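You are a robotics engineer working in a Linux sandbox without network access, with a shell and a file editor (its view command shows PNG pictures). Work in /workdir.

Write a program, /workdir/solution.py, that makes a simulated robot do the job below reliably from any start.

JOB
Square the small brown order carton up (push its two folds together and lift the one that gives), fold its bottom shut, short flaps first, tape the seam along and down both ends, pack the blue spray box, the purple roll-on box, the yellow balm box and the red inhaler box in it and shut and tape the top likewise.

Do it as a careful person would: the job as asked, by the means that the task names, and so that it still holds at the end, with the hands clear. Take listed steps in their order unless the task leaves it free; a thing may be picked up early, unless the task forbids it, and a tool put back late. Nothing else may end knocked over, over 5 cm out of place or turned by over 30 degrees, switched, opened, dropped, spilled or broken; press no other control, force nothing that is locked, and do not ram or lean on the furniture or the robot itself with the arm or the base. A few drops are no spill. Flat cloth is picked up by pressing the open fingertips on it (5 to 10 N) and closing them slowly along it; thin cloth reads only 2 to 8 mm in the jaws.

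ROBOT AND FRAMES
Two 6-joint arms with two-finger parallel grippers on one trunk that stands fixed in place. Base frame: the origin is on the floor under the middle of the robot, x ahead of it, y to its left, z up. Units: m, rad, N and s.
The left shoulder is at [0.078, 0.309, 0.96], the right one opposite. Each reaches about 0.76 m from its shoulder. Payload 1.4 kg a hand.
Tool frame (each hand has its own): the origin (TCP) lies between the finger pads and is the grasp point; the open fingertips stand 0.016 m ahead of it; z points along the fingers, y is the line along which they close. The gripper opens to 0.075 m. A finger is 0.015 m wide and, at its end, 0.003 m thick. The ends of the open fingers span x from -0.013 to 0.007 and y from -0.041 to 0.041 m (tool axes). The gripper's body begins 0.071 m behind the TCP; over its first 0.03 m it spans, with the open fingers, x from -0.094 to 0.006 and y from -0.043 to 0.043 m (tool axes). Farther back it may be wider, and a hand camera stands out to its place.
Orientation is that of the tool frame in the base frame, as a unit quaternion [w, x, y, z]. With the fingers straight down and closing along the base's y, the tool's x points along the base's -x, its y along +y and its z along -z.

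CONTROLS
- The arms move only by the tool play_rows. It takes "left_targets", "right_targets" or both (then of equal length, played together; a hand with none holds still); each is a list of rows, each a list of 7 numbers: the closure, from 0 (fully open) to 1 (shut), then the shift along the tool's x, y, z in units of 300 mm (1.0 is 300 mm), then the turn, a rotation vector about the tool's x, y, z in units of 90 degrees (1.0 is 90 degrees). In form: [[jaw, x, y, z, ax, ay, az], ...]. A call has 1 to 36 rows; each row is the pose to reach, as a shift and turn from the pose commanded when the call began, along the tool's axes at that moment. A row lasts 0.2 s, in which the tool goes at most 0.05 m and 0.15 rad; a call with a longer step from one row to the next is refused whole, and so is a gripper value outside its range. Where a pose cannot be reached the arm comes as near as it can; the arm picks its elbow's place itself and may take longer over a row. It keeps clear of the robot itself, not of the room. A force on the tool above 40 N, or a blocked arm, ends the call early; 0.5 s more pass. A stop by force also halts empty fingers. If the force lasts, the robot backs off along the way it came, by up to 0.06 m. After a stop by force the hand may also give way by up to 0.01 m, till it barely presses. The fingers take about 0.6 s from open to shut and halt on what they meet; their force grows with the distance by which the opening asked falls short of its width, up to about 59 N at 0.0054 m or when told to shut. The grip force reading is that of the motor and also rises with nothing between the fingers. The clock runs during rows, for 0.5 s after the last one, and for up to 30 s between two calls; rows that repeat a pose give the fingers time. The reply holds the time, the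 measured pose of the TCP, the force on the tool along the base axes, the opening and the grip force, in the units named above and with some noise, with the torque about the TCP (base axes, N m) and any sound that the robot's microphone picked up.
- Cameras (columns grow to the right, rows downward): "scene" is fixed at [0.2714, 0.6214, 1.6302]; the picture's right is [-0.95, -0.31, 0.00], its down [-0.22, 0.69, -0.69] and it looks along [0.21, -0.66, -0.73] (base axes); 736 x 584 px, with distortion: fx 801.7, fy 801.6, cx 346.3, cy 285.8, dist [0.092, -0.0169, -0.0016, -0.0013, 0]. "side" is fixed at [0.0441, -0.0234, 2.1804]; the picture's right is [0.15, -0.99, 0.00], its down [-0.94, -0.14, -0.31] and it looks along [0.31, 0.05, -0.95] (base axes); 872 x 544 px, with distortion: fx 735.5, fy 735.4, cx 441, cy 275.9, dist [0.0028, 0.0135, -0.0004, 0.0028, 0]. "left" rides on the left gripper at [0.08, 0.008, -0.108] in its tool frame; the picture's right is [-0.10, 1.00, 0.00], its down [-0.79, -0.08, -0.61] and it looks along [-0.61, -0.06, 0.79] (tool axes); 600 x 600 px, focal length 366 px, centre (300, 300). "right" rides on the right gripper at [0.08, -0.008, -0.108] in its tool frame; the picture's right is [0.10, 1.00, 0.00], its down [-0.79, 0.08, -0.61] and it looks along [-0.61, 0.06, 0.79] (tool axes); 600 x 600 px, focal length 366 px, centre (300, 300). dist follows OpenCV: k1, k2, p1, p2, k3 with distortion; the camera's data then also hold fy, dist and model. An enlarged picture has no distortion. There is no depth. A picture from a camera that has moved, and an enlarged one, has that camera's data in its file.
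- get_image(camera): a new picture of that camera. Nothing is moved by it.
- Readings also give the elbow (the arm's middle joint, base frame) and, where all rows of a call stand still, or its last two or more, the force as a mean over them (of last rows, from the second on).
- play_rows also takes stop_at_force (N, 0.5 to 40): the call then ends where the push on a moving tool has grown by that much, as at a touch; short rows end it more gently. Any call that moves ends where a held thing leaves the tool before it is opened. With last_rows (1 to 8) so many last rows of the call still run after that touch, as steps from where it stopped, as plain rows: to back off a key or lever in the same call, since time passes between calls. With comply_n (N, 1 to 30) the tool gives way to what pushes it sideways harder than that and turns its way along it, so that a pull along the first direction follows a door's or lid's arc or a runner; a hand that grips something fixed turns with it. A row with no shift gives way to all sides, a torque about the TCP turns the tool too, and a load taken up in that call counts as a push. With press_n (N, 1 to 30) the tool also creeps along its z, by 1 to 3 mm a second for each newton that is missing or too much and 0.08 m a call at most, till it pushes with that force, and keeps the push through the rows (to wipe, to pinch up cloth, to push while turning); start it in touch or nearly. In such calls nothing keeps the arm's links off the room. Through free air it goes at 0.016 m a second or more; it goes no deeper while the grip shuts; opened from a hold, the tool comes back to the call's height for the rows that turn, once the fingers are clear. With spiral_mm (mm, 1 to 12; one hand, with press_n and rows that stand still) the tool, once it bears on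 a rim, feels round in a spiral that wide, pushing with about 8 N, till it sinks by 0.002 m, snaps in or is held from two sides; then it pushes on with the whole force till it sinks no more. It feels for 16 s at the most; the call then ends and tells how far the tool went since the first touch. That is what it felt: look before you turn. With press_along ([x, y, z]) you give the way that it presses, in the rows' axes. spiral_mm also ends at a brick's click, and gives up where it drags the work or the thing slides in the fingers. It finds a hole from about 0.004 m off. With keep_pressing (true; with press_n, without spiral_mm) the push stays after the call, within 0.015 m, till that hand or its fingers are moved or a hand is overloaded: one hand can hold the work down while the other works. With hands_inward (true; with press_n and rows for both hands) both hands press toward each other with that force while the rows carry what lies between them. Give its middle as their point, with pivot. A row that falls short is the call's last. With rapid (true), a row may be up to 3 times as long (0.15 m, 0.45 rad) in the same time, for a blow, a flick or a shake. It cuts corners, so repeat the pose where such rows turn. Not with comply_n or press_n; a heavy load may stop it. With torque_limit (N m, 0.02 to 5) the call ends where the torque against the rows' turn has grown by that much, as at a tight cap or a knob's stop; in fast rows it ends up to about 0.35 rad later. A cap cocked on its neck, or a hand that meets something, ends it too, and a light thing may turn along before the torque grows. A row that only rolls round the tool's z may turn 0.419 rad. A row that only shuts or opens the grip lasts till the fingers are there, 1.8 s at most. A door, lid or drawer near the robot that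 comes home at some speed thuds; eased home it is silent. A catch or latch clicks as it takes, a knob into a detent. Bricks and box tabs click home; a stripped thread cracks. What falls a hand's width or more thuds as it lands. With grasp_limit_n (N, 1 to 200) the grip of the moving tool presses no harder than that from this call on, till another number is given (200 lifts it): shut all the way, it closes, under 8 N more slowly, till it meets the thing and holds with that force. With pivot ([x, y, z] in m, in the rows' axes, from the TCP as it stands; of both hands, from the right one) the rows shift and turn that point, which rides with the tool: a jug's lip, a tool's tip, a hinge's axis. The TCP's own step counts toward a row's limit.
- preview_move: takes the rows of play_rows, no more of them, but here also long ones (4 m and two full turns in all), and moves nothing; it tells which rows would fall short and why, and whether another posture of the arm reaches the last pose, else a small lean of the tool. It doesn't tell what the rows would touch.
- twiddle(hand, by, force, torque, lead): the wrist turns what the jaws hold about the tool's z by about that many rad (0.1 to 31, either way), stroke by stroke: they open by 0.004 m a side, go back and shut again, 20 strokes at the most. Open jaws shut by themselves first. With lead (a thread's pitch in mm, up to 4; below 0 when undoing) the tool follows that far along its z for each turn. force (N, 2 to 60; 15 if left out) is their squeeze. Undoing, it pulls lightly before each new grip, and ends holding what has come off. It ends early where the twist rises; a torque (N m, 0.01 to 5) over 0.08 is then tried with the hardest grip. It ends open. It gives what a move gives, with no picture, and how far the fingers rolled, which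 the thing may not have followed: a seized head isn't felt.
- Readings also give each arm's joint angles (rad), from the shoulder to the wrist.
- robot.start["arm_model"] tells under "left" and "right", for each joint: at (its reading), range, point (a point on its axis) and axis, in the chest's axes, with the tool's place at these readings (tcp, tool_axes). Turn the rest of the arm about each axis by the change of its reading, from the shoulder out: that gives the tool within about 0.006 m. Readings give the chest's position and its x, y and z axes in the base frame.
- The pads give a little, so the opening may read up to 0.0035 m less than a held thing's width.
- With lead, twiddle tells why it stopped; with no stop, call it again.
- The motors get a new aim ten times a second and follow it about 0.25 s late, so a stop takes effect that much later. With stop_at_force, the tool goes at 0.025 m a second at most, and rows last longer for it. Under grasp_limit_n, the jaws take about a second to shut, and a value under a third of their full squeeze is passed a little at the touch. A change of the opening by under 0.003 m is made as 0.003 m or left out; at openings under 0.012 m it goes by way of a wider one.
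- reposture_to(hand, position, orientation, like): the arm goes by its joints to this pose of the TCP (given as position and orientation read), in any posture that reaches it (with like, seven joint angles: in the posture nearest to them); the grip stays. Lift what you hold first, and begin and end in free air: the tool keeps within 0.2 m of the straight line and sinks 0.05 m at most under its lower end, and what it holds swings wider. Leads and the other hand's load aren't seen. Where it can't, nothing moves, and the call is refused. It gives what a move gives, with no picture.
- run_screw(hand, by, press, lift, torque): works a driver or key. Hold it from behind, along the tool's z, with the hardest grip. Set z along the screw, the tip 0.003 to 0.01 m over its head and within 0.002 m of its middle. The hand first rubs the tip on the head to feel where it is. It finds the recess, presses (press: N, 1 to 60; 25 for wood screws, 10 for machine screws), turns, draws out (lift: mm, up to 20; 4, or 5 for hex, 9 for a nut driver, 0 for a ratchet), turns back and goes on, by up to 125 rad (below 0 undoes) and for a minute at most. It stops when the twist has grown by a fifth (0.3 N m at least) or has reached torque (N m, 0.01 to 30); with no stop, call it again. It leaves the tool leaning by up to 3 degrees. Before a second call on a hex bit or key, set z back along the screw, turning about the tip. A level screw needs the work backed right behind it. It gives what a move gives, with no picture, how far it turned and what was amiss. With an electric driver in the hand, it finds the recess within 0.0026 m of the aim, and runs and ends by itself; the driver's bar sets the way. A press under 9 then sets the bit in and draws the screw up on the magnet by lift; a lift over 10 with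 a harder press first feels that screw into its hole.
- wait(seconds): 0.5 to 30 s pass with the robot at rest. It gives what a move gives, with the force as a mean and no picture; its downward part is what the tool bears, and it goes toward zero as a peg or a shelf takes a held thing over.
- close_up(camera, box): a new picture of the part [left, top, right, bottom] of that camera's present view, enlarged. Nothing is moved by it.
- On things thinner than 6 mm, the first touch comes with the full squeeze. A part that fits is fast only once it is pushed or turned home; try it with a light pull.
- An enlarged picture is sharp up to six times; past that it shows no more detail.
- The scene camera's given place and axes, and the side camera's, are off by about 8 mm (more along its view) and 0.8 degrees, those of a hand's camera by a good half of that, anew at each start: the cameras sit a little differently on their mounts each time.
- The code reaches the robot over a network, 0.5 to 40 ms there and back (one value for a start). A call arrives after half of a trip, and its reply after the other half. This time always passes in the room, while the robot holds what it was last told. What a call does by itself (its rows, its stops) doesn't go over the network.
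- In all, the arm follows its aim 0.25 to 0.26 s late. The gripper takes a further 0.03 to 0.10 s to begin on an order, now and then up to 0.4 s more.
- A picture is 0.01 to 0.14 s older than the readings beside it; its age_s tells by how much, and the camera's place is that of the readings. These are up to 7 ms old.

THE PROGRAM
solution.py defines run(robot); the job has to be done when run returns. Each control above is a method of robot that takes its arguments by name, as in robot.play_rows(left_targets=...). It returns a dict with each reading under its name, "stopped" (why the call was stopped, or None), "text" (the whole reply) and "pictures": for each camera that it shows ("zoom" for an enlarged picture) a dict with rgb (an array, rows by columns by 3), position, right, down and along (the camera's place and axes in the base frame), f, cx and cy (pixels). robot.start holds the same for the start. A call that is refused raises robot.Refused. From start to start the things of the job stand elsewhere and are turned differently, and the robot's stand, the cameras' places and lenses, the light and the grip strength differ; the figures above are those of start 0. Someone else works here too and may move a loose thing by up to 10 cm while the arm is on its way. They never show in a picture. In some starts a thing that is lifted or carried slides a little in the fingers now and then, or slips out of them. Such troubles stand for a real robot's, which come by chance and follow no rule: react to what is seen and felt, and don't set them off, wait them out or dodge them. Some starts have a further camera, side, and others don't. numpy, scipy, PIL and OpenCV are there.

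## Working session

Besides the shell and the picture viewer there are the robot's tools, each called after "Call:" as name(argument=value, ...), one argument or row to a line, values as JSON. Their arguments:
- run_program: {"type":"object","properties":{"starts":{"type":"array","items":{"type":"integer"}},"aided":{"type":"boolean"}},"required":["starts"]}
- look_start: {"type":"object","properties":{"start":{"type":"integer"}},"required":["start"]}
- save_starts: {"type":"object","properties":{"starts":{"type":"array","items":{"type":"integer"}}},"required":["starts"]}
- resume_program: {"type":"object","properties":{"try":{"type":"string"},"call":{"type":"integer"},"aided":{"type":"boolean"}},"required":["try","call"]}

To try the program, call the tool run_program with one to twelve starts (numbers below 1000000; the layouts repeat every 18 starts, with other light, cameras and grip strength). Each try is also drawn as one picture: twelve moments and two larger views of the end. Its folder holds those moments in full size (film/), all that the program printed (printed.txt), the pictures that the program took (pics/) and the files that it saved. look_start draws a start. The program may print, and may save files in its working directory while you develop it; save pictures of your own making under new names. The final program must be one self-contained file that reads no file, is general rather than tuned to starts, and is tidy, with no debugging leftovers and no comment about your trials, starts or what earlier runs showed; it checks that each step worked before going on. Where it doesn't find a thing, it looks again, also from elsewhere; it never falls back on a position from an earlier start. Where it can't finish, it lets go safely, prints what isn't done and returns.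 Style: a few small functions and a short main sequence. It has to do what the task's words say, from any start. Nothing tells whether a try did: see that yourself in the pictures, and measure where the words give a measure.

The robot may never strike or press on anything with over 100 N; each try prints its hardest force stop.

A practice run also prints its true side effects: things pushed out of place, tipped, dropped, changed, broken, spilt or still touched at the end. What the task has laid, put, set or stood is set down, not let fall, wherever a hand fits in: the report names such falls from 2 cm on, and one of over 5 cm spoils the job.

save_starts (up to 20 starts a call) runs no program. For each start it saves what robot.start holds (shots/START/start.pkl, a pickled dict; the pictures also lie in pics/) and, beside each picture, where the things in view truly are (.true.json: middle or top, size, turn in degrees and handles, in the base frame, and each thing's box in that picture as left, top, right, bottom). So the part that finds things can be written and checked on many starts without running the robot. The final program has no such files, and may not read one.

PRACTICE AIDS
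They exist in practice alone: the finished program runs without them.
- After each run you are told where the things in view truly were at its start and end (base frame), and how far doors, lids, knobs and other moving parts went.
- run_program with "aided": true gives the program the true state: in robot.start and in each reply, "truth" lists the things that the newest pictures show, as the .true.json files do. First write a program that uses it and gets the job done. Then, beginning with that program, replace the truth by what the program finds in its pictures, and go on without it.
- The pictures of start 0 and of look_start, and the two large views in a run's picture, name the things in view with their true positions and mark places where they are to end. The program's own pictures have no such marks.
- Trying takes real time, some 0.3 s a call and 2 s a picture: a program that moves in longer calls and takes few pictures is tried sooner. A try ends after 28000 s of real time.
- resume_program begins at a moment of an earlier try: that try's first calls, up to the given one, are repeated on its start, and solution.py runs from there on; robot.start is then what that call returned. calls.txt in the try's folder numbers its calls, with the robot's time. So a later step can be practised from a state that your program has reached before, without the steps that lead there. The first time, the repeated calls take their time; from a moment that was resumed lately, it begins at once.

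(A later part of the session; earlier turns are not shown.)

```bash
cd /workdir; cat src/p8b*.py
```

```text
# ---------------------------------------------------------------------------- turning over and packing

def laying_over(bot, goal):
    """The clamp that lays the taped carton down at goal; it holds beside the middle, so the weight helps."""
    contact, rolls = np.array([LONG / 2 + CARD, 0.056, -0.011]), (0, 20, 45, 75, 90, 90, 90)
    bulk = blocks((pose((TOP - LEGS) / 2 * Z), (LONG + 2 * CARD, WIDE + 2 * CARD, TOP + LEGS)))
    heading, axis = bot.places['carton'][2], contact * [0, 1, 1]
    first, last = at(standing_pose(bot), axis), at(lying_pose(goal + [0, 0, 180], 90), axis)
    frames = [tip_at(first + share * (last - first) + lift * Z,
                     turn(Z, heading + share * wrap(goal[2] - heading, 180)) @ turn(X, roll), axis)
              for roll, share, lift in zip(rolls, (0, 0.1, 0.3, 0.65, 1, 1, 1), (0, 0.04, 0.065, 0.06, 0.04, 0.012, 0))]
    return Clamp(bot, 'carton', bulk, contact, frames, rolls, 0.025, OPEN), goal


def lay_over(bot):
    """Both hands take the carton by its ends and lay it down with its open end toward the robot."""
    goals = [free_spot_near(bot, ideal, 0.1, 0.025, (LONG + 0.01, LONG_WALL + FLAP))
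             for ideal in ((0.4, -0.19, -100), (0.4, -0.15, -100), (0.4, -0.17, -88))]
    for _ in range(2):
        track_carton(bot, *bot.arms, loose=3)
        clamp, goal = max((laying_over(bot, goal) for goal in goals), key=lambda found: found[0].score)
        check(clamp.score > 0, 'the carton cannot be laid down where it is')
        clamp.hover()
    clamp.play(4.5, 0.9)
    put_lying_carton(bot, goal, 90)
    track_lying_carton(bot, *bot.arms)


def turn_over(bot):
    if not bot.upright:
        lay_over(bot)
    stand_up(bot)


PACK_GRIPS, PACK_JAWS = box_grips([(flip, -0.035, 0) for flip in (0, 180)], 0.016), 0.043
FLOOR, RIM = 2 * CARD - TOP, LEGS + TOP - 2 * CARD
# way in, place and lean; the boxes stand on the short flaps, since they would tip into the gap between those
SLOTS = ((0.05, 0.077, 10), (-0.05, -0.077, -10), (0.015, 0.038, 0), (-0.019, -0.037, 0))


def across(x, y, height, lean=0):
    """A box across the carton, in its frame, that high above its floor."""
    return pose([x, y, FLOOR + height + abs(way(lean)[1]) * BOX[1] / 2], turn(Y, -lean) @ turn(Z, -90))


def pack_scores(bot, colour, spots):
    """For a box at each spot, how well either of the grips that fit into the carton can be had."""
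    boxes = np.array([[on_table(spot, lift) for lift in (0, 0.05)] for spot in spots])
    options = boxes[:, None] @ PACK_GRIPS[:, None]
    return bot.right.rate(options.reshape(-1, 2, 4, 4), ignore=(colour,), opening=0.06).reshape(-1, 2)


def handy_spots(bot, colour):
    """Free spots near the right shoulder from which a box can be packed; the best come first."""
    shoulder = bot.right.shoulder * [1, 1, 0]
    spots = np.array([np.r_[(shoulder + r * way(azimuth))[:2], azimuth + swing]
                      for r in np.arange(0.275, 0.52, 0.02) for azimuth in range(-60, 20, 4) for swing in (0, 25, -25)])
    gap, inside = footing(bot, spots, BOX, (colour,))
    merit = np.minimum(gap, 0.05) + np.minimum(inside, 0.07)
    free = np.flatnonzero((gap > 0.018) & (inside > 0.05))
    scores = pack_scores(bot, colour, spots[free]).max(1) if len(free) else np.zeros(0)
    return spots[[free[k] for k in np.argsort(-merit[free] - 3 * scores) if scores[k] > 0.008]]


def nearest_unpacked(bot):
    return min(unpacked(bot), key=lambda colour: np.linalg.norm(bot.places[colour][:2] - bot.right.shoulder[:2]))


def pack_spot(bot):
    """Where the carton is to stand so as to leave the right hand room for the boxes; it stays if it may."""
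    spots = [work_spot(bot, aside) for aside in (0, 0.04, 0.07, 0.1)]
    for spot in sorted(spots, key=lambda spot: not near_spot(spot, bot.places['carton'], 0.012, 3.5)):
        with supposing(bot, carton=standing_carton(bot, np.r_[spot, 90, 0, 0, 0, 0])):
            if (all(carry_grip(bot.right, colour, bot.places[colour])[0] > 0.005 for colour in unpacked(bot))
                    and len(handy_spots(bot, nearest_unpacked(bot))) > 2):
                return spot
    return spots[2]


def bring_box_near(bot, colour):
    spots = handy_spots(bot, colour)
    move = len(spots) and carry_to_any(bot, bot.right, colour, spots, margin=0.015)
    check(move, 'there is no way to bring the %s box near' % colour)
    carry_box(bot, *move)


def grip_on_box(arm, least=0):
    return gauge(arm, blocks((pose(BOX[2] / 2 * Z), BOX)), (arm.held, 'white'), turns=(0, -15, 15), least=least)


def check_grip(arm):
    """A box that has caught on a flap has turned in the fingers; if the flaps hide it, it has passed them."""
    grip = arm.grip
    with contextlib.suppress(Trouble):
        grip = grip_on_box(arm, 0.8)
    if steps_between(grip, arm.grip, 1, 8) > 1:
        arm.bear(grip, *BOX_LOAD)
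        raise Trouble('the %s box has turned in the fingers' % arm.held)


def lower_box(bot, colour, entry, place, lean):
    """Puts the box that the right hand holds into the carton."""
    right, start = bot.right, bot.places['carton']

    def tool(x, y, height, lean=0):
        B = standing_pose(bot) @ across(x, y, height, lean) @ pose(0, turn(Z, 180 * (right.grip[0, 0] > 0)))
        return right.raised(B @ right.grip, 0, inverse(right.grip)[:3, 3])

    right.travel(tool(entry, 0, RIM + 0.04))
    track_carton(bot, right, loose=4)
    check(near_spot(bot.places['carton'], start, 0.02, 8), 'the carton has moved')
    right.bear(grip_on_box(right), *BOX_LOAD)
    between = FLAP / 2 * (way(bot.flaps[FAR]) - way(bot.flaps[NEAR]))[1]
    right.move(tool(entry, between, RIM + 0.02), step=0.012)
    right.settle()
    for T in tool(entry, between, RIM - 0.025), tool(entry, 0, 0.1, lean / 2):
        right.move(T, step=0.008)
        check_grip(right)
    right.move(tool(entry, 0, 0.008, lean), step=0.008)
    right.settle(rounds=1)
    right.move(tool(place, 0, 0.006, lean), step=0.005)
    right.move(tool(place, 0, 0, lean), step=0.003)
    check((right.place - right.goal)[2, 3] < 0.016, 'the %s box does not go down into the carton' % colour)
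    let_go(right, PACK_JAWS)
    bot.packed.append(colour)
    right.move(backed(right.goal, 0.04), step=0.005)
    right.move(tool(entry, 0, 0.08), tool(entry, 0, 0.15), step=0.015)


def seen_inside(bot, colours):
    """Those of the boxes that show in the carton from above."""
    K, found, view = standing_pose(bot), set(), None
    tops = at(K, np.array(list(itertools.product(np.arange(-0.09, 0.091, 0.004), np.arange(-0.05, 0.051, 0.01), [FLOOR + BOX[2]]))))
    for _ in range(3):
        if len(found) < len(colours):
            view = look_at(bot.right, at(K, TOP * Z), view, distances=(0.2, 0.4), slopes=(65, 89), margin=0.025)
            found |= {colour for colour in colours if view.share(tops, colour)[0] > 0.06}
    return [colour for colour in colours if colour in found]


def pack_boxes(bot):
    """Stands the boxes across the carton, those at its ends first."""
    for _ in range(16):
        colours = unpacked(bot)
        if not colours:
            bot.packed = seen_inside(bot, bot.packed)
            return check(not unpacked(bot), 'not all boxes are in the carton')
        if any(bot.flat[colour] for colour in colours):
            store_boxes(bot)
        drag_carton(bot, pack_spot(bot))
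        colour = nearest_unpacked(bot)
        scores = pack_scores(bot, colour, [bot.places[colour]])[0]
        if scores.max() < 0.006:
            bring_box_near(bot, colour)
        elif pick_box(bot, bot.right, colour, PACK_GRIPS[scores.argmax()], 0.06, 0.1):
            lower_box(bot, colour, *SLOTS[len(bot.packed)])
    raise Trouble('the boxes could not be packed')
```

```bash
cd /workdir; cat tools/dry.py; ls x dev | head -80; tail -5 runs/163_start3006/calls.txt | cut -c1-250; grep -n "def park\|def work_spot\|def lay_gun_down\|def return_gun\|def gun_spot\|def free_spot_near\|def supposing\|def drag_carton" src/*.py
```

```text
"""dry.py START [V=1]: perfect kinematics, no physics; fits return their guess"""
import sys,pickle,os,io,contextlib,json,glob; sys.path.insert(0,'/workdir/dev')
import m; from m import *
class Mock:
    class Refused(Exception): pass
    def __init__(s,n):
        s.start=pickle.load(open(f'/workdir/shots/{n}/start.pkl','rb')); s.t=0; s.calls=0; s.worst={}; s.bot=None; s.limit=0
        s.ideal=Bot(s); s.T={a:a.command for a in s.ideal.arms}; s.op={a:0.075 for a in s.T}
        if m.FROM:
            b=restore(None,'/workdir/runs/%s/st_%s.pkl'%m.FROM); s.T={a:c.command for a,c in zip(s.ideal.arms,b.arms)}
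    def read(s):
        r=dict(t=s.t,stopped=None,text='t: 0'); s.calls+=1
        for a,c in zip(s.ideal.arms,s.bot.arms):
            q=c.aim-c.offsets+BACKLASH*c.lead/FRICTION; x,y,z,w=Rotation.from_matrix(s.T[a][:3,:3]).as_quat(); h=a.name
            r.update({h+'_position':s.T[a][:3,3],h+'_orientation':[w,x,y,z],h+'_joint angles':np.insert(q,2,0),h+'_contact_force':[0,0,0],h+'_opening':s.op[a] or (0.034 if s.limit==30 else 0.021 if s.limit==200 else 0.004),h+'_gripper_force':0})
        return r
    def play_rows(s,**kw):
        n=0; s.limit=kw.get('grasp_limit_n',s.limit)
        for a in s.ideal.arms:
            T0=s.T[a]
            for r in kw.get(a.name+'_targets',[]):
                T=T0@pose(np.array(r[1:4])*0.3,rotation(np.array(r[4:7])*np.pi/2)); assert steps_between(s.T[a],T,0.05,8.59)<=1; assert 0<=r[0]<=1; s.T[a]=T; s.op[a]=0.075*(1-r[0]); n=len(kw[a.name+'_targets'])
        s.t+=0.2*n+0.5; return s.read()
    def get_image(s,camera): return {'pictures':{camera:s.start['pictures'][camera]},'text':'','stopped':None}
    def close_up(s,camera,box): return {'pictures':{'zoom':s.start['pictures'].get(camera,s.start['pictures']['scene'])},'text':'','stopped':None}
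    def wait(s,seconds): s.t+=seconds; return s.read()
class FakeFit:
    def teach(s): pass
    def __init__(s,bot,model,guess,spread,views,colours,reach=0.02,others=None,**kw):
        model(np.array(guess,float)); s.x=np.array(guess,float); s.places=[v.place for v in views]; s.covariance=np.eye(len(guess)+6*len(views))*1e-6; s.doubt=np.zeros(len(guess)); s.support=200; s.hits=s.totals=[100]*len(views); s.shift=np.zeros(48); s.quality=0.9; s.pixel=[0.001]*len(views); s.views=views; s.model=model
def from_truth(n):
    import lay; t=lay.truth(n)
    def survey(bot):
        bot.table=on_table([0.325+lay.OFF[n][0],-0.165+lay.OFF[n][1],0]) if n in lay.OFF else on_table([0.183,-0.135,-45]); size=np.array([0.52,0.98])
        bot.places['leaflet']=table_spot(bot,0.413,0.285,0); bot.places['gun']=table_spot(bot,0.224,-0.356,10)
        bot.obstacles={'table':blocks((bot.table@pose([0.26,0,-0.1]),(0.53,2.5,0.2))),'leaflet':joined([leaflet_shape(bot.places['leaflet']),block_on_table(bot.places['leaflet'],LEAFLET[:2]+(0.02,))]),'wall':blocks((bot.table@pose(0.62*X),(0.2,2.5,2))),'gun':gun_bulk(on_table(bot.places['gun'],GUN_LEVEL))}
        k=t['carton']; put_flat_carton(bot,np.r_[(np.array(k['centre'])+0.075*way(k['yaw']))[:2],k['yaw']])
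        for name,b in t.items():
            if name.endswith('box') and name.split()[0] in BOXES: put_box(bot,name.split()[0],np.r_[b['centre'][:2],b['yaw']],b['centre'][2]<0.77)
        rest(*bot.arms)
    m.find_gun=lambda *a: None; m._tc=lambda *a: 1; View.share=lambda *a: (1,1); m.TRIES=1
    m.STEPS[:2]=[('-',lambda b:None),('-',survey)]; m.AFTER.clear()
if __name__=='__main__':
    if not m.FROM: from_truth(int(sys.argv[1]))
    if os.environ.get('AT'):
        m.FROM=('../../tmp/mock/'+sys.argv[1],os.environ['AT'])
    m.find_gun=lambda *a: None; m._tc=lambda *a: 1; View.share=lambda *a: (1,1); m.TRIES=1
    mock=Mock(int(sys.argv[1])); d='/tmp/mock/'+sys.argv[1]; os.makedirs(d,exist_ok=True); os.chdir(d); m.Fit=FakeFit
    send=Bot.send
    def s2(self,*a,**k): mock.bot=self; return send(self,*a,**k)
    Bot.send=s2
    order=Arm.order; SKIP=('send','move','f','travel','move_by','press','run','settle','set_jaws','attempt','<listcomp>','<dictcomp>','h','g','push_flaps','o2','rest','squeeze')
    def o2(self,q):
        B=self.balls(q); other=self.bot.left if self.side>0 else self.bot.right; n=len(B)-len(self.cargo); big=B[:n][B[:n,3]>0.009]; ob=self.bot.obstacles; h=self.name[0].upper()
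        vs=[('arms',gap_to_balls(B,other.balls(other.aim))),('trunk'+h,gap_to_shape(B,TRUNK)),('room'+h,self.solve(self.tool(q))[1]/4)]
        vs+=[(k+h,gap_to_shape(np.r_[big,B[n:]] if k!='table' else big,ob[k])) for k in ob if k not in('carton','unknown')]
        T=order(self,q); self.told=self.solve(T)[0]; C=self.balls(self.told)[:n]; D=other.balls(getattr(other,'told',other.aim))[:len(other.balls(other.aim))-len(other.cargo)]
        vs+=[('links-30',min(gap_to_balls(C[:16],D),gap_to_balls(C,D[:16]))-0.03),('hands',gap_to_balls(C[16:],D[16:])+0.01)]
        for key,v in vs:
            if v<0.004 and not (key=='links-30' and any(f.name.startswith('tape_') for f in traceback.extract_stack())):
                st=[f for f in traceback.extract_stack() if f.filename.endswith('m.py') and f.name not in SKIP][-1]; key=(key,st.name+'^'*self.bot.upright)
                if v<mock.worst.get(key,(9,))[0]: mock.worst[key]=(float(v),st.lineno)
        return T
    Arm.order=o2
    if os.environ.get('LAX'): m.check=lambda c,w: c or print('CHECK',w)
    out=io.StringIO()
    with contextlib.redirect_stdout(out): m.run(mock)
    o=out.getvalue(); print(o if os.environ.get('V') else o[o.index('!!' if '!!' in o else 'FAILED'):] if 'FAILED' in o else '\n'.join(l for l in o.split('\n') if l.startswith('CHECK')))
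    print('t=%.0f calls=%d'%(mock.t,mock.calls),' '.join('%s/%s:%d=%.0f'%(*k,v[1],v[0]*1000) for k,v in sorted(mock.worst.items(),key=lambda kv:kv[1])))
dev:
__pycache__
b1.py
b2.py
b3.py
c2.py
c3.py
c4.py
c5a.py
c5b.py
c5c.py
c5d.py
c5e.py
c5f.py
c5g.py
c6.py
c7.py
c8.py
cal1.py
col.npy
col.py
d1.py
d2.py
d3.py
fit.py
fitcol.py
gun.py
k1.py
kin.py
lay.py
lib.py
m.py
map1.py
mock.py
ops.py
q.py
s1.py
s2.py
solid.py
sph.py
t1.py
t2.py
t3.py
t4.py
t5.py
t6.py
t7.py
t8.py
t9.py
t_lay.py
t_reach1.py
tab.py
v1.py
v2.py
vis.py

x:
a.py
b.py
c.py
f.py
f2.py
g.py
g2.py
n.py
nf.py
ns.py
q.py
q2.py
s.py
see.py
see2.py
see3.py
see4.py
t.py
980 1529.7 s play_rows
981 1531.6 s play_rows
982 1531.6 s get_image
983 1531.7 s close_up
984 1531.7 s close_up
src/p4_things.py:283:def supposing(bot, **shapes):
src/p6_square.py:3:def free_spot_near(bot, ideal, inside, gap, *sizes):
src/p7_close.py:100:def work_spot(bot, aside=0):
src/p7_close.py:160:def drag_carton(bot, goal):
src/p8_tape.py:57:def lay_gun_down(bot, spot):
src/p8_tape.py:69:def parking_spots(bot):
src/p8_tape.py:98:def return_gun(bot):
```

```bash
cd /workdir; cat src/p8_*.py 2>/dev/null || ls src
```

```text
# ---------------------------------------------------------------------------- the tape gun

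GUN_MIDDLE, GUN_PLAN = np.array([0.025, -0.005, 0]), (0.31, 0.125)
GUN_BALLS = np.concatenate([[np.r_[ROLL + 0.028 * way(angle), 0.03] for angle in range(0, 360, 60)],
                            chain([-0.14, -0.017, 0, 0.019], [-0.03, -0.017, 0, 0.019], 5),
                            chain([0.128, -0.037, -0.011, 0.018], [0.128, -0.037, 0.011, 0.018], 2)])
GUN_LOAD, GUN_JAWS = (GUN_BALLS, GUN_MIDDLE, 4), 0.045


def gun_grip(heading, lean, along=-0.06):
    return pose([along, HANDLE[1], -0.006], facing(heading, 90 - lean))


WORK_GRIP = gun_grip(180, 0)
SHIFT_GRIPS = [gun_grip(0, lean, along) for lean, along in ((22, -0.06), (32, -0.06), (42, -0.06), (50, -0.06), (16, -0.053))]


def best_gun_grip(bot, grips, *spots):
    """The first of the grips that serves well at all spots, if any does."""
    options = np.array([on_table(spot, GUN_LEVEL + lift) for spot in spots for lift in (0, 0.05)]) @ np.array(grips)[:, None]
    scores = bot.right.rate(options, ignore=('gun',), opening=GUN_JAWS)
    return next((grip for grip, score in zip(grips, scores) if score > 0.004), None)


def track_gun(bot, *arms):
    spot = bot.places['gun']
    search_gun(bot, [bot.look(arm) for arm in arms] + bot.look_fixed(on_table(spot, GUN_LEVEL)[:3, 3], 0.25), spot)


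def holds_gun(bot):
    return abs(bot.right.reading('opening') - 0.024) < 0.008


def pick_gun(bot, grip):
    """Grips and lifts the tape gun; false if it is not where it was."""
    right, start = bot.right, bot.places['gun']
    hover(right, on_table(start, GUN_LEVEL) @ grip, GUN_JAWS)
    track_gun(bot, right)
    if not near_spot(bot.places['gun'], start, 0.012, 5):
        return False
    T = on_table(bot.places['gun'], GUN_LEVEL) @ grip
    right.move(right.raised(T, 0.045))
    right.settle()
    right.move(T, step=0.008)
    right.settle(rounds=2)
    right.set_jaws(0, grasp_limit_n=200)
    check(holds_gun(bot), 'the tape gun was not gripped')
    del bot.obstacles['gun']
    right.held = 'gun'
    right.bear(grip, *GUN_LOAD)
    right.move(shifted(T, 0.01 * Z), step=0.004)
    right.move(right.raised(T, 0.05), right.raised(T, 0.11), step=0.015)
    return True


def lay_gun_down(bot, spot):
    right, T = bot.right, on_table(spot, GUN_LEVEL) @ bot.right.grip
    right.travel(right.raised(T, 0.11))
    right.move(right.raised(T, 0.05), shifted(T, 0.015 * Z), step=0.012)
    right.settle(rounds=1)
    right.move(T, step=0.003)
    let_go(right, GUN_JAWS)
    bot.places['gun'], bot.obstacles['gun'] = spot, gun_bulk(on_table(spot, GUN_LEVEL))
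    right.move(right.raised(T, 0.045), right.raised(T, 0.09), step=0.015)
    track_gun(bot, right)


def parking_spots(bot):
    """Where the gun is out of the way and the wrist can turn far enough for the working grip."""
    spots = np.array([spot_of(pose(bot.right.shoulder + r * way(azimuth), turn(Z, azimuth + swing)) @ pose(-WORK_GRIP[:3, 3]))
                      for r in np.arange(0.26, 0.45, 0.03) for azimuth in range(-105, -15, 4) for swing in (73, 80, 90)])
    gap, inside = footing(bot, spots, GUN_PLAN, ('gun',))
    apart = np.linalg.norm((spots - work_spot(bot))[:, :2], axis=1)
    return spots[np.argsort(-np.minimum(gap, 0.04) - 5 * np.minimum(inside - 0.1, 0) - 0.1 * np.minimum(apart, 0.36))][:40]


def shift_gun(bot, goals):
    """Carries the gun to the first goal that one grip will do for."""
    grips = ((goal, best_gun_grip(bot, SHIFT_GRIPS, bot.places['gun'], goal)) for goal in goals)
    goal, grip = next((found for found in grips if found[1] is not None), (None, None))
    check(grip is not None, 'there is no way to move the tape gun')
    if pick_gun(bot, grip):
        bot.places.setdefault('home', bot.places['gun'])
        lay_gun_down(bot, goal)


def take_gun(bot):
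    for _ in range(5):
        if best_gun_grip(bot, [WORK_GRIP], bot.places['gun']) is None:
            shift_gun(bot, (spot for spot in parking_spots(bot) if best_gun_grip(bot, [WORK_GRIP], spot) is not None))
        elif pick_gun(bot, WORK_GRIP):
            bot.places.setdefault('home', bot.places['gun'])
            return
    raise Trouble('the tape gun could not be taken')


def return_gun(bot):
    for _ in range(4):
        if near_spot(bot.places['gun'], bot.places['home'], 0.02, 10):
            return
        shift_gun(bot, [bot.places['home'] + [0, 0, swing] for swing in (0, -5, 5)])
    raise Trouble('the tape gun is not back in its place')


# ---------------------------------------------------------------------------- taping

END, CREST = LONG / 2 + CARD + 0.012, TOP + CARD / 2 + 0.012    # where the roller's middle runs
TAPE_END = TOP - 0.047


def gun_pose(x, z, tilt):
    """The gun in the carton's frame, with its roller at x and z and its handle tilt above level."""
    R = np.column_stack([-X, Z, Y]) @ turn(Z, -tilt)
    return pose([x, 0, z] - R @ ROLLER, R)


def gauge_gun(bot):
    check(holds_gun(bot), 'the tape gun has slipped out of the fingers')
    bot.right.bear(gauge(bot.right, gun_shape(np.eye(4)), ('orange', 'red'), bot.left), *GUN_LOAD)


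def roll(bot, K, x, z, tilt, force, free=None, counter=None, **how):
    """Takes the roller to x and z, where it pushes with force, and tells by how much it misses that place.

    If the directions free are given, its place is corrected in all others. The left hand may push with counter.
    """
    pushes = {bot.right: (K[:3, :3] @ force, at(inverse(bot.right.grip), ROLLER))}
    if counter is not None:
        pushes[bot.left] = (K[:3, :3] @ counter, TIP)
    bot.move({arm: [K @ gun_pose(x, z, tilt) @ bot.right.grip] * (arm is bot.right) for arm in pushes}, pushes=pushes,
             **{'step': 0.005, 'angle': 2, **how})
    if free is not None:
        bot.right.settle(ignore=[K[:3, :3] @ direction for direction in free], rounds=3, tolerance=0.004)
    return at(inverse(K) @ bot.right.place, bot.right.push[1]) - [x, 0, z]


def roll_on_seam(bot, K, stops, free=(Z,)):
    for x, tilt in stops:
        check(roll(bot, K, x, CREST, tilt, [1.5, 0, -10], free)[2] > -0.016, 'the roller is not on the seam')


def hold_far_flap(bot, K):
    """The left fingertips steady the carton beside the tape's way."""
    left = bot.left
    tools = [facing(heading, pitch, spin) for heading in (150, 142, 135, 128, 120)
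             for pitch, spin in ((50, 0), (50, -60), (45, -90), (35, -90))]
    choices = list(itertools.product((0.01, 0.025, 0.04, 0.055, -0.02), (-0.052, -0.06), [R for R in tools if takes_hold(-R[2])]))
    holds = [K @ tip_at([x, y, TOP + CARD / 2], R, meeting_point(-R[2])) for x, y, R in choices]
    way_on = joined([gun_bulk(K @ gun_pose(*place)) for place in ((0, CREST, 78), (0.085, CREST, 42), (END, TOP, 40), (END, TAPE_END, 38))])
    crowding = np.maximum(0.07 - gap_to_shape(left.balls(left.solve(holds)[0])[:, :16], way_on), 0)
    costs = 0.2 * crowding + [0.03 * abs(x) + 0.1 * abs(y) + 0.005 * R[2, 2] for x, y, R in choices]
    with supposing(bot, gun=way_on):
        above, hold = left.choose([[shifted(T, 0.025 * Z), T] for T in holds], costs, ignore=('carton',), opening=0)
    left.travel(above, 0)
    left.move(shifted(hold, 0.008 * Z), step=0.008)
    left.settle(rounds=2)
    left.press(-12 * Z, hold, step=0.004)


def tape_near_half(bot):
    """Runs the roller up the right end and to the middle of the seam, while the left hand holds the flaps."""
    bot.right.travel(standing_pose(bot) @ gun_pose(-END - 0.035, CREST + 0.02, 83) @ bot.right.grip)
    track_carton(bot, bot.left, loose=3)
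    K = standing_pose(bot)
    gauge_gun(bot)
    bot.snapped = False
    roll(bot, K, -END - 0.012, TAPE_END, 83, 0 * X, [], step=0.012)
    roll(bot, K, -END, TAPE_END, 83, [7, 0, 0], [X], [-3.5, 0, -14])
    roll(bot, K, -END, TOP - 0.01, 83, [7, 0, 1.5], [X])
    roll(bot, K, -END, TOP - 0.004, 83, [2, 0, 1.5], None, [-1, 0, -12])
    roll(bot, K, -END + 0.004, CREST + 0.002, 83, [1, 0, 1.5], [X])
    roll(bot, K, -0.088, CREST + 0.002, 82, [0.7, 0, 0], [])
    roll_on_seam(bot, K, [(-0.086, 82)], (X, Z))
    roll_on_seam(bot, K, [(-0.05, 82), (-0.018, 82)])


def tape_far_half(bot):
    """Runs the roller on along the seam and down the left end, and leaves it; tells whether the strip is in one piece."""
    K = standing_pose(bot)
    bot.left.press(0 * Z)
    bot.left.move_by(K[:3, :3] @ [0.03, 0, 0.03], step=0.01)
    hold_far_flap(bot, K)
    roll_on_seam(bot, K, [(0.025, 65), (0.06, 51), (0.086, 40)])
    with contextlib.suppress(Trouble):
        track_carton(bot, *bot.arms, loose=3)
        K = standing_pose(bot)
    roll(bot, K, 0.094, CREST, 38, [1.5, 0, -3], [Z])
    roll(bot, K, END + 0.005, CREST - 0.002, 37, [1.5, 0, 0], [Z])
    roll(bot, K, END + 0.004, TOP - 0.01, 37, [0, 0, -1.5], [])
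    roll(bot, K, END, TOP - 0.012, 37, [-6, 0, -1.5], [X], [3.5, 0, -14])
    roll(bot, K, END, TAPE_END, 36, [-6, 0, -1.5], [X])
    whole = not bot.snapped
    roll(bot, K, END, TAPE_END, 36, 0 * X, None, [0, 0, -12])
    roll(bot, K, END + 0.04, TAPE_END, 42, 0 * X)
    bot.left.press(0 * Z)
    bot.move({arm: [arm.raised(arm.goal, 0.06)] for arm in bot.arms}, step=0.012)
    rest(bot.left)
    return whole


def tape_contrast(view, T):
    """How much stronger the colour is at a frame on the carton than beside it, if the view shows that."""
    points = at(T, np.array(list(itertools.product((-0.004, 0, 0.004), (-0.05, -0.04, -0.01, 0, 0.01, 0.04, 0.05), [0]))))
    if not view.shows(points).all() or unit(view.place[:3, 3] - T[:3, 3]) @ T[:3, 2] < 0.25:
        return -1
    rgb = view.sample(view.rgb, view.project(points)).reshape(3, 7, 3)
    saturation = 1 - rgb.min(-1) / (rgb.max(-1) + 1)
    return np.median(saturation[:, 2:5]) - np.median(saturation[:, [0, 1, 5, 6]])


def check_tape(bot):
    """Makes sure that tape lies all along the seam and down both ends."""
    patches = [pose([x, 0, TOP + CARD / 2]) for x in np.linspace(-0.088, 0.088, 7)]
    patches += [pose([side * (LONG / 2 + CARD), 0, TOP - drop], turn(Y, 90 * side)) for side in (-1, 1) for drop in (0.015, 0.035)]
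    best, last = np.full(len(patches), -1.0), dict.fromkeys(bot.arms)
    for _ in range(3):
        for arm in bot.arms:
            heading = bot.places['carton'][2] + 90 - 90 * arm.side
            last[arm] = look_at(arm, at(standing_pose(bot), [-0.07 * arm.side, 0, TOP]), last[arm], distances=(0.22, 0.45),
                                slopes=(22, 55), headings=(heading - 50, heading + 50))
        views = list(last.values()) + bot.look_fixed(at(standing_pose(bot), TOP * Z), 0.25)
        check(accept_carton(bot, fit_carton(bot, bot.places['carton'], [90] * 4, views, 0.015, 2)), 'the flaps are not shut')
        best = np.max([best] + [[tape_contrast(view, standing_pose(bot) @ T) for T in patches] for view in views], 0)
        if best.min() > 0.06:
            return
    raise Trouble('the tape does not lie all along the seam and down both ends')


def shut_and_tape(bot):
    stand_up(bot)
    fold_flaps(bot)
    take_gun(bot)
    tape_near_half(bot)
    whole = tape_far_half(bot)
    lay_gun_down(bot, bot.places['gun'])
    check(whole, 'the tape tore on the way')
    check_tape(bot)
    bot.seams += 1
```

```bash
cd /workdir; cat x/q2.py; cat tools/build.py; cat src/harness.py 2>/dev/null | head -120 || ls src
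```

```text
QUIET = True
_correct = Arm.correct
def _c(self, ignore, limit):
    r = _correct(self, ignore, limit)
    if limit < 0.05:
        K = standing_pose(self.bot); print('  miss', ((self.place - self.goal)[:3, 3] @ K[:3, :3] * 1e3).round(), 'trim', (self.jacobian(self.aim)[:3] @ self.trim @ K[:3, :3] * 1e3).round(), 'F', (self.reading('contact_force') @ K[:3, :3]).round())
    return r
Arm.correct = _c
"""build.py final | build.py [from=RUN:STATE] [to=N] [x=extra.py]  -> solution.py (and dev/m.py for import)"""
import sys,glob,pickle
a=dict(s.split('=') for s in sys.argv[1:] if '=' in s)
src=''.join(open(f).read() for f in sorted(glob.glob('/workdir/src/p*.py')))
FROM=None
if 'from' in a:
    r,st=a['from'].split(':'); r=sorted(glob.glob(f'/workdir/runs/{r}*'))[0].split('/')[-1]; FROM=(r,st)
    print('resume',r,'call',pickle.load(open(f'/workdir/runs/{r}/st_{st}.pkl','rb'))['n'])
dev=src+open('/workdir/src/harness.py').read()+f"FROM={FROM!r}\nTO={a.get('to')}\n"+(open('/workdir/'+a['x']).read() if 'x' in a else '')
open('/workdir/dev/m.py','w').write(dev)
open('/workdir/solution.py','w').write(src if 'final' in sys.argv else dev)


# ======================= development harness =======================
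import pickle, time, traceback, sys, os
np.set_printoptions(precision=3, suppress=True, linewidth=200)
TR, NOW, SEEN = {}, {}, []
import builtins
QUIET = False
def print(*a, **k):
    if not QUIET: return builtins.print(*a, **k)
    with open('log.txt', 'a') as f: builtins.print(*a, **k, file=f)
    if a and str(a[0]).startswith(('Trouble', 'FAILED', '!!')): builtins.print(' '.join(map(str, a))[:150])
class Spy:
    def __init__(s, robot, n=0): s.r, s.n, s.start, s.Refused = robot, n, robot.start, robot.Refused; s.note(robot.start)
    def note(s, r):
        if r.get('truth'):
            NOW.clear(); NOW.update({t['name'].replace('small brown order ', '').replace('carton ', ''): t for t in r['truth']}); TR.update(NOW)
    def __getattr__(s, name):
        def f(**kw):
            r = getattr(s.r, name)(**kw); s.n += 1; s.note(r)
            extra = [l[:150] for l in r['text'].split('\n') if name in ('play_rows', 'wait') and not l.startswith(('t:', 'left_', 'right_', 'chest', 'stops so far', 'left joints allow', 'right joints allow', 'truth', 'heard: rip'))]
            if extra: print('   NOTE', s.n, extra)
            return r
        return f
def lite(v):
    v = pickle.loads(pickle.dumps(vars(v))); v['masks'] = {}; v['rgb'] = v['rgb'].clip(0, 255).round().astype(np.uint8); return v
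def unlite(d):
    v = View.__new__(View); vars(v).update(d); v.rgb = v.rgb.astype(np.float32); return v
def dump(bot, name, quiet=False, **kw):
    d = {k: v for k, v in vars(bot).items() if k not in ('robot', 'readings', 'arms', 'left', 'right', 'fixed')}
    pickle.dump(dict(bot=d, arms=[{k: v for k, v in vars(a).items() if k != 'bot'} for a in bot.arms], fixed={k: lite(v) for k, v in bot.fixed.items()}, n=bot.robot.n, tr=TR, kw=kw,
                     readings={k: v for k, v in bot.readings.items() if k not in ('pictures', 'truth')}), open(f'st_{name}.pkl', 'wb'))
    if not quiet: print('== state', name, 'call', bot.robot.n, 't=%.0f' % bot.readings['t'])
def restore(robot, path):
    d = pickle.load(open(path, 'rb')); bot = Bot.__new__(Bot); vars(bot).update(d['bot']); TR.update(d['tr']); bot.robot = Spy(robot, d['n']) if robot else None; bot.readings = d['readings']
    bot.arms = bot.left, bot.right = Arm.__new__(Arm), Arm.__new__(Arm)
    for a, s in zip(bot.arms, d['arms']): vars(a).update({'held': None, **s}); a.bot = bot
    bot.fixed = {k: unlite(v) for k, v in d['fixed'].items()}; bot.kw = d['kw']
    for k, v in dict(snapped=False, clamped=set(), squeezes={}, lying=True, upright=False, packed=[], seams=int(d['bot'].get('upright', 0))).items(): vars(bot).setdefault(k, v)
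    if 'grip' in vars(bot): bot.right.grip = bot.grip
    return bot
def overlay(view, shape, place=None, col=(255, 0, 0), im=None):
    im = view.rgb[..., ::-1].clip(0, 255).astype(np.uint8).copy() if im is None else im
    for p in outline(shape, view, view.place if place is None else place, None, 0.004)[2]: cv2.circle(im, (int(round(p[0])), int(round(p[1]))), 1, col, -1)
    return im
def flaps():
    c = NOW.get('carton', {})
    return 'T %s yaw %s tilt %s ' % (c.get('centre'), c.get('yaw'), c.get('tilt')) + ' '.join('%s%.0f' % (''.join(w[0] for w in k.split()), v['now']) for k, v in sorted(NOW.items()) if 'now' in v and abs(v['now']) > 2.5 and k != 'back wall')
def show(bot, tag='', arms=None):
    print(bot.robot.n, tag, ' | '.join('%s e%s%s F%s op%.1f' % (a.name[0], (d[:3] * 1000).round(0), np.degrees(d[3:]).round(0), a.reading('contact_force').round(0), a.reading('opening') * 1000) for a in arms or bot.arms for d in [difference(a.goal, a.place)]).replace('. ', ' ').replace('.]', ']').replace('  ', ' '))
def snap(bot, tag, target, radius=0.18, save=True):
    views = bot.look_fixed(np.asarray(target), radius); show(bot, tag); print('     ', flaps())
    if save:
        for v in views: cv2.imwrite(f'my_{bot.robot.n:04d}_{tag}_{v.camera}.jpg', v.rgb[..., ::-1].clip(0, 255).astype(np.uint8))
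_view = Bot.view
def _logged(self, *a):
    v = _view(self, *a); SEEN.append(v); v.n = self.robot.n; v.truth = dict(NOW); del SEEN[:-20]; return v
Bot.view = _logged
def keep_views(name, count):
    pickle.dump([lite(v) for v in SEEN[-count:]], open(f'views_{name}.pkl', 'wb'))
AFTER = {}
def where(): return ' '.join(f'{f.name}:{f.lineno}' for f in traceback.extract_tb(sys.exc_info()[2]) if f.name not in ('h', 'g', 'check', 'noted', 'move'))
def noting(step):
    def noted(bot):
        try: step(bot)
        except Exception: print('!! call', bot.robot.n, where()); keep_views('c%d' % bot.robot.n, 6); dump(bot, 'c%d' % bot.robot.n, quiet=True); raise
    return noted
free_hands, take_stock = noting(free_hands), noting(take_stock)
TRIES = 4
def run(robot):
    global BOT
    first = 0
    if FROM: bot = restore(robot, '/workdir/runs/%s/st_%s.pkl' % FROM); first = int(FROM[1]) if FROM[1].isdigit() else len(STEPS)
    else: bot = Bot(Spy(robot))
    BOT = bot
    if FROM:
        off = [np.linalg.norm(a.reading('position') - robot.start[a.name + '_position']) for a in bot.arms]
        if max(off) > 0.002:
            print('!! replay diverged', np.round(off, 3)); bot.readings = robot.start
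            for a in bot.arms: a.restart(); a.confirm()
    try:
        for k, (name, step) in list(enumerate(STEPS))[first:TO]:
            t, c = time.time(), time.process_time(); check(attempt(bot, noting(step), TRIES), 'gave up')
            if step.__name__ in AFTER: AFTER[step.__name__](bot)
            dump(bot, str(k + 1), quiet=True); print('== %d %s: call %d t=%.0f real %.0f cpu %.0f' % (k + 1, name, bot.robot.n, bot.readings['t'], time.time() - t, time.process_time() - c))
        if 'extra' in globals(): extra(bot)
        elif k == len(STEPS) - 1: free_hands(bot)
    except Exception:
        print('FAILED at call', bot.robot.n, where(), repr(sys.exc_info()[1])[:300]); keep_views('fail', 10); dump(bot, 'fail')
def _cal(bot):
    k = TR.get('carton')
    if k: print('  carton err', (bot.places['carton'] - np.r_[(np.array(k['centre']) + 0.075 * way(k['yaw']))[:2], k['yaw']]) * [1000, 1000, 1])
    print('  fixed', list(bot.fixed), 'offs', *[np.degrees(a.offsets).round(1) for a in bot.arms])
def truth_errors(bot):
    for name, t in TR.items():
        key = 'gun' if name == 'red tape gun' else name.split()[0]
        if key in bot.places and ('box' in name or key in ('gun', 'leaflet')):
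            e = bot.places[key] - np.r_[t['centre'][:2], t['yaw']]; print('  %s[%.0f %.0f %.0f]' % (key, e[0] * 1000, e[1] * 1000, wrap(e[2], 90)), '' if key not in bot.flat or bot.flat[key] == (t['centre'][2] < 0.77) else 'WRONG-FLAT', end='')
    print()
def _sur(bot):
    keep_views('survey', 8); print('  table', spot_of(bot.table)); truth_errors(bot)
def _cal0(bot): keep_views('cal',20); _cal(bot)
AFTER.update(calibrate=_cal0, survey=_sur)

def logged(name):
    f = globals()[name]
    def g(bot, *a, **k):
        t = time.time(); r = f(bot, *a, **k); c = next((x for x in a if isinstance(x, str)), None)
        print(' ', bot.robot.n, name, *[x.name for x in a if isinstance(x, Arm)], c, c and bot.places[c], c and 'flat' * bot.flat[c], '%.0fs' % (time.time() - t)); dump(bot, 'c%d' % bot.robot.n, quiet=True); return r
    globals()[name] = g
for _n in ('carry_box', 'slide_box', 'tumble'): logged(_n)
AFTER.update(shift_carton_aside=_cal, store_boxes=truth_errors)

def after(name, f):
    g = globals()[name]
    def h(*a, **k):
        r = g(*a, **k); f(*a, **k); return r
    h.__name__ = name; globals()[name] = h
def _ly(bot, *a):
    k = NOW.get('carton') or TR.get('carton'); w = NOW.get('left wall') or NOW.get('right wall') or {}
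```

View /workdir/runs/163_start3006/pics/971_side.png

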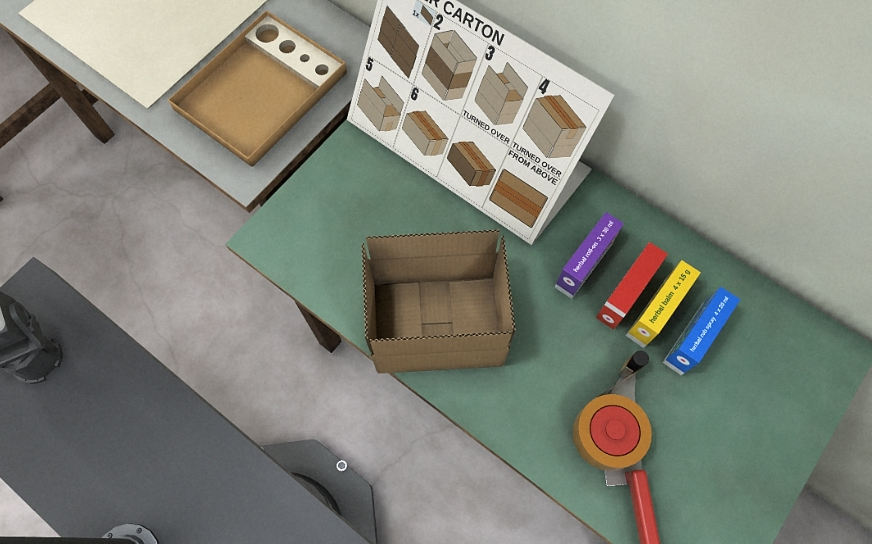

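```bash
cd /workdir; echo "QUIET = True
TRIES = 1" > x/q3.py; python3 tools/build.py to=9 x=x/q3.py
```

```text
(no output)
```

Call:
run_program(
  starts=[3006],
)

```text
start 3006: the program ran to its end; ended at 1731 s after 1151 calls; force stops 0; side effects: none; picture: runs/164_start3006/film.png
truly, at the start (base frame, m): small brown order carton middle [0.51, -0.21, 0.742], turned -100.0 degrees; blue spray box middle [0.511, 0.222, 0.781], turned 3.0 degrees; small brown order carton inside top [0.464, -0.201, 0.818], turned -100.0 degrees; purple roll-on box middle [0.575, 0.15, 0.781], turned -5.0 degrees; yellow balm box middle [0.496, 0.081, 0.781], turned 6.0 degrees; red inhaler box middle [0.504, -0.012, 0.757], turned 0.0 degrees; small brown order carton left bottom flap middle [0.429, -0.169, 0.748], turned to 0.0 degrees (shut 90.0, open 0.0); small brown order carton front bottom flap middle [0.42, -0.193, 0.742], turned to 0.0 degrees (shut 90.0, open 0.0); small brown order carton back bottom flap middle [0.394, -0.341, 0.751], turned to 0.0 degrees (shut 90.0, open 0.0); small brown order carton left wall middle [0.515, -0.185, 0.748], turned to 2.0 degrees (shut 90.0, open 0.0); small brown order carton back wall middle [0.483, -0.357, 0.751], turned to 178.0 degrees (shut 90.0, open 0.0); small brown order carton left top flap middle [0.601, -0.2, 0.748], turned to 0.0 degrees (shut 90.0, open 0.0); small brown order carton front top flap middle [0.6, -0.226, 0.742], turned to 0.0 degrees (shut 90.0, open 0.0); small brown order carton back top flap middle [0.573, -0.373, 0.751], turned to 0.0 degrees (shut 90.0, open 0.0)
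truly, at the end (base frame, m): small brown order carton middle [0.541, -0.051, 0.795], turned -49.0 degrees; blue spray box middle [0.504, -0.13, 0.788], turned 42.0 degrees; small brown order carton inside top [0.483, -0.102, 0.748], turned -49.0 degrees; purple roll-on box middle [0.436, -0.046, 0.788], turned 40.0 degrees; yellow balm box middle [0.46, -0.077, 0.788], turned 40.0 degrees; red inhaler box middle [0.537, -0.156, 0.788], turned -138.0 degrees; small brown order carton front top flap middle [0.542, -0.051, 0.886], turned to -0.8 degrees (shut 90.0, open 0.0); small brown order carton back top flap middle [0.426, -0.152, 0.886], turned to 0.9 degrees (shut 90.0, open 0.0); small brown order carton left top flap middle [0.416, -0.025, 0.882], turned to -0.2 degrees (shut 90.0, open 0.0); small brown order carton right top flap middle [0.55, -0.179, 0.882], turned to 0.0 degrees (shut 90.0, open 0.0); small brown order carton left wall middle [0.416, -0.025, 0.795], turned to 89.8 degrees (shut 90.0, open 0.0); small brown order carton back wall middle [0.426, -0.153, 0.795], turned to 90.2 degrees (shut 90.0, open 0.0); small brown order carton right wall middle [0.55, -0.179, 0.795], turned to 89.8 degrees (shut 90.0, open 0.0); small brown order carton left bottom flap middle [0.441, -0.054, 0.745], turned to 89.7 degrees (shut 90.0, open 0.0); small brown order carton front bottom flap middle [0.512, -0.077, 0.742], turned to 90.0 degrees (shut 90.0, open 0.0); small brown order carton back bottom flap middle [0.454, -0.128, 0.742], turned to 90.0 degrees (shut 90.0, open 0.0)
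truly, parts that move: small brown order carton left bottom flap turns from 90 (shut) to 0 (open) degrees: 0 at the start, 0 to 89.7 on the way, 89.7 at the end; small brown order carton front bottom flap turns from 90 (shut) to 0 (open) degrees: 0 at the start, 0 to 90 on the way, 90 at the end; small brown order carton back bottom flap turns from 90 (shut) to 0 (open) degrees: 0 at the start, 0 to 90 on the way, 90 at the end; small brown order carton left wall turns from 90 (shut) to 0 (open) degrees: 2 at the start, 2 to 89.8 on the way, 89.8 at the end; small brown order carton back wall turns from 90 (shut) to 0 (open) degrees: 178 at the start, 90.2 to 178 on the way, 90.2 at the end; small brown order carton left top flap turns from 90 (shut) to 0 (open) degrees: 0 at the start, -0.2 to 0 on the way, -0.2 at the end; small brown order carton front top flap turns from 90 (shut) to 0 (open) degrees: 0 at the start, -0.8 to 0.1 on the way, -0.8 at the end; small brown order carton back top flap turns from 90 (shut) to 0 (open) degrees: 0 at the start, 0 to 0.9 on the way, 0.9 at the end
```

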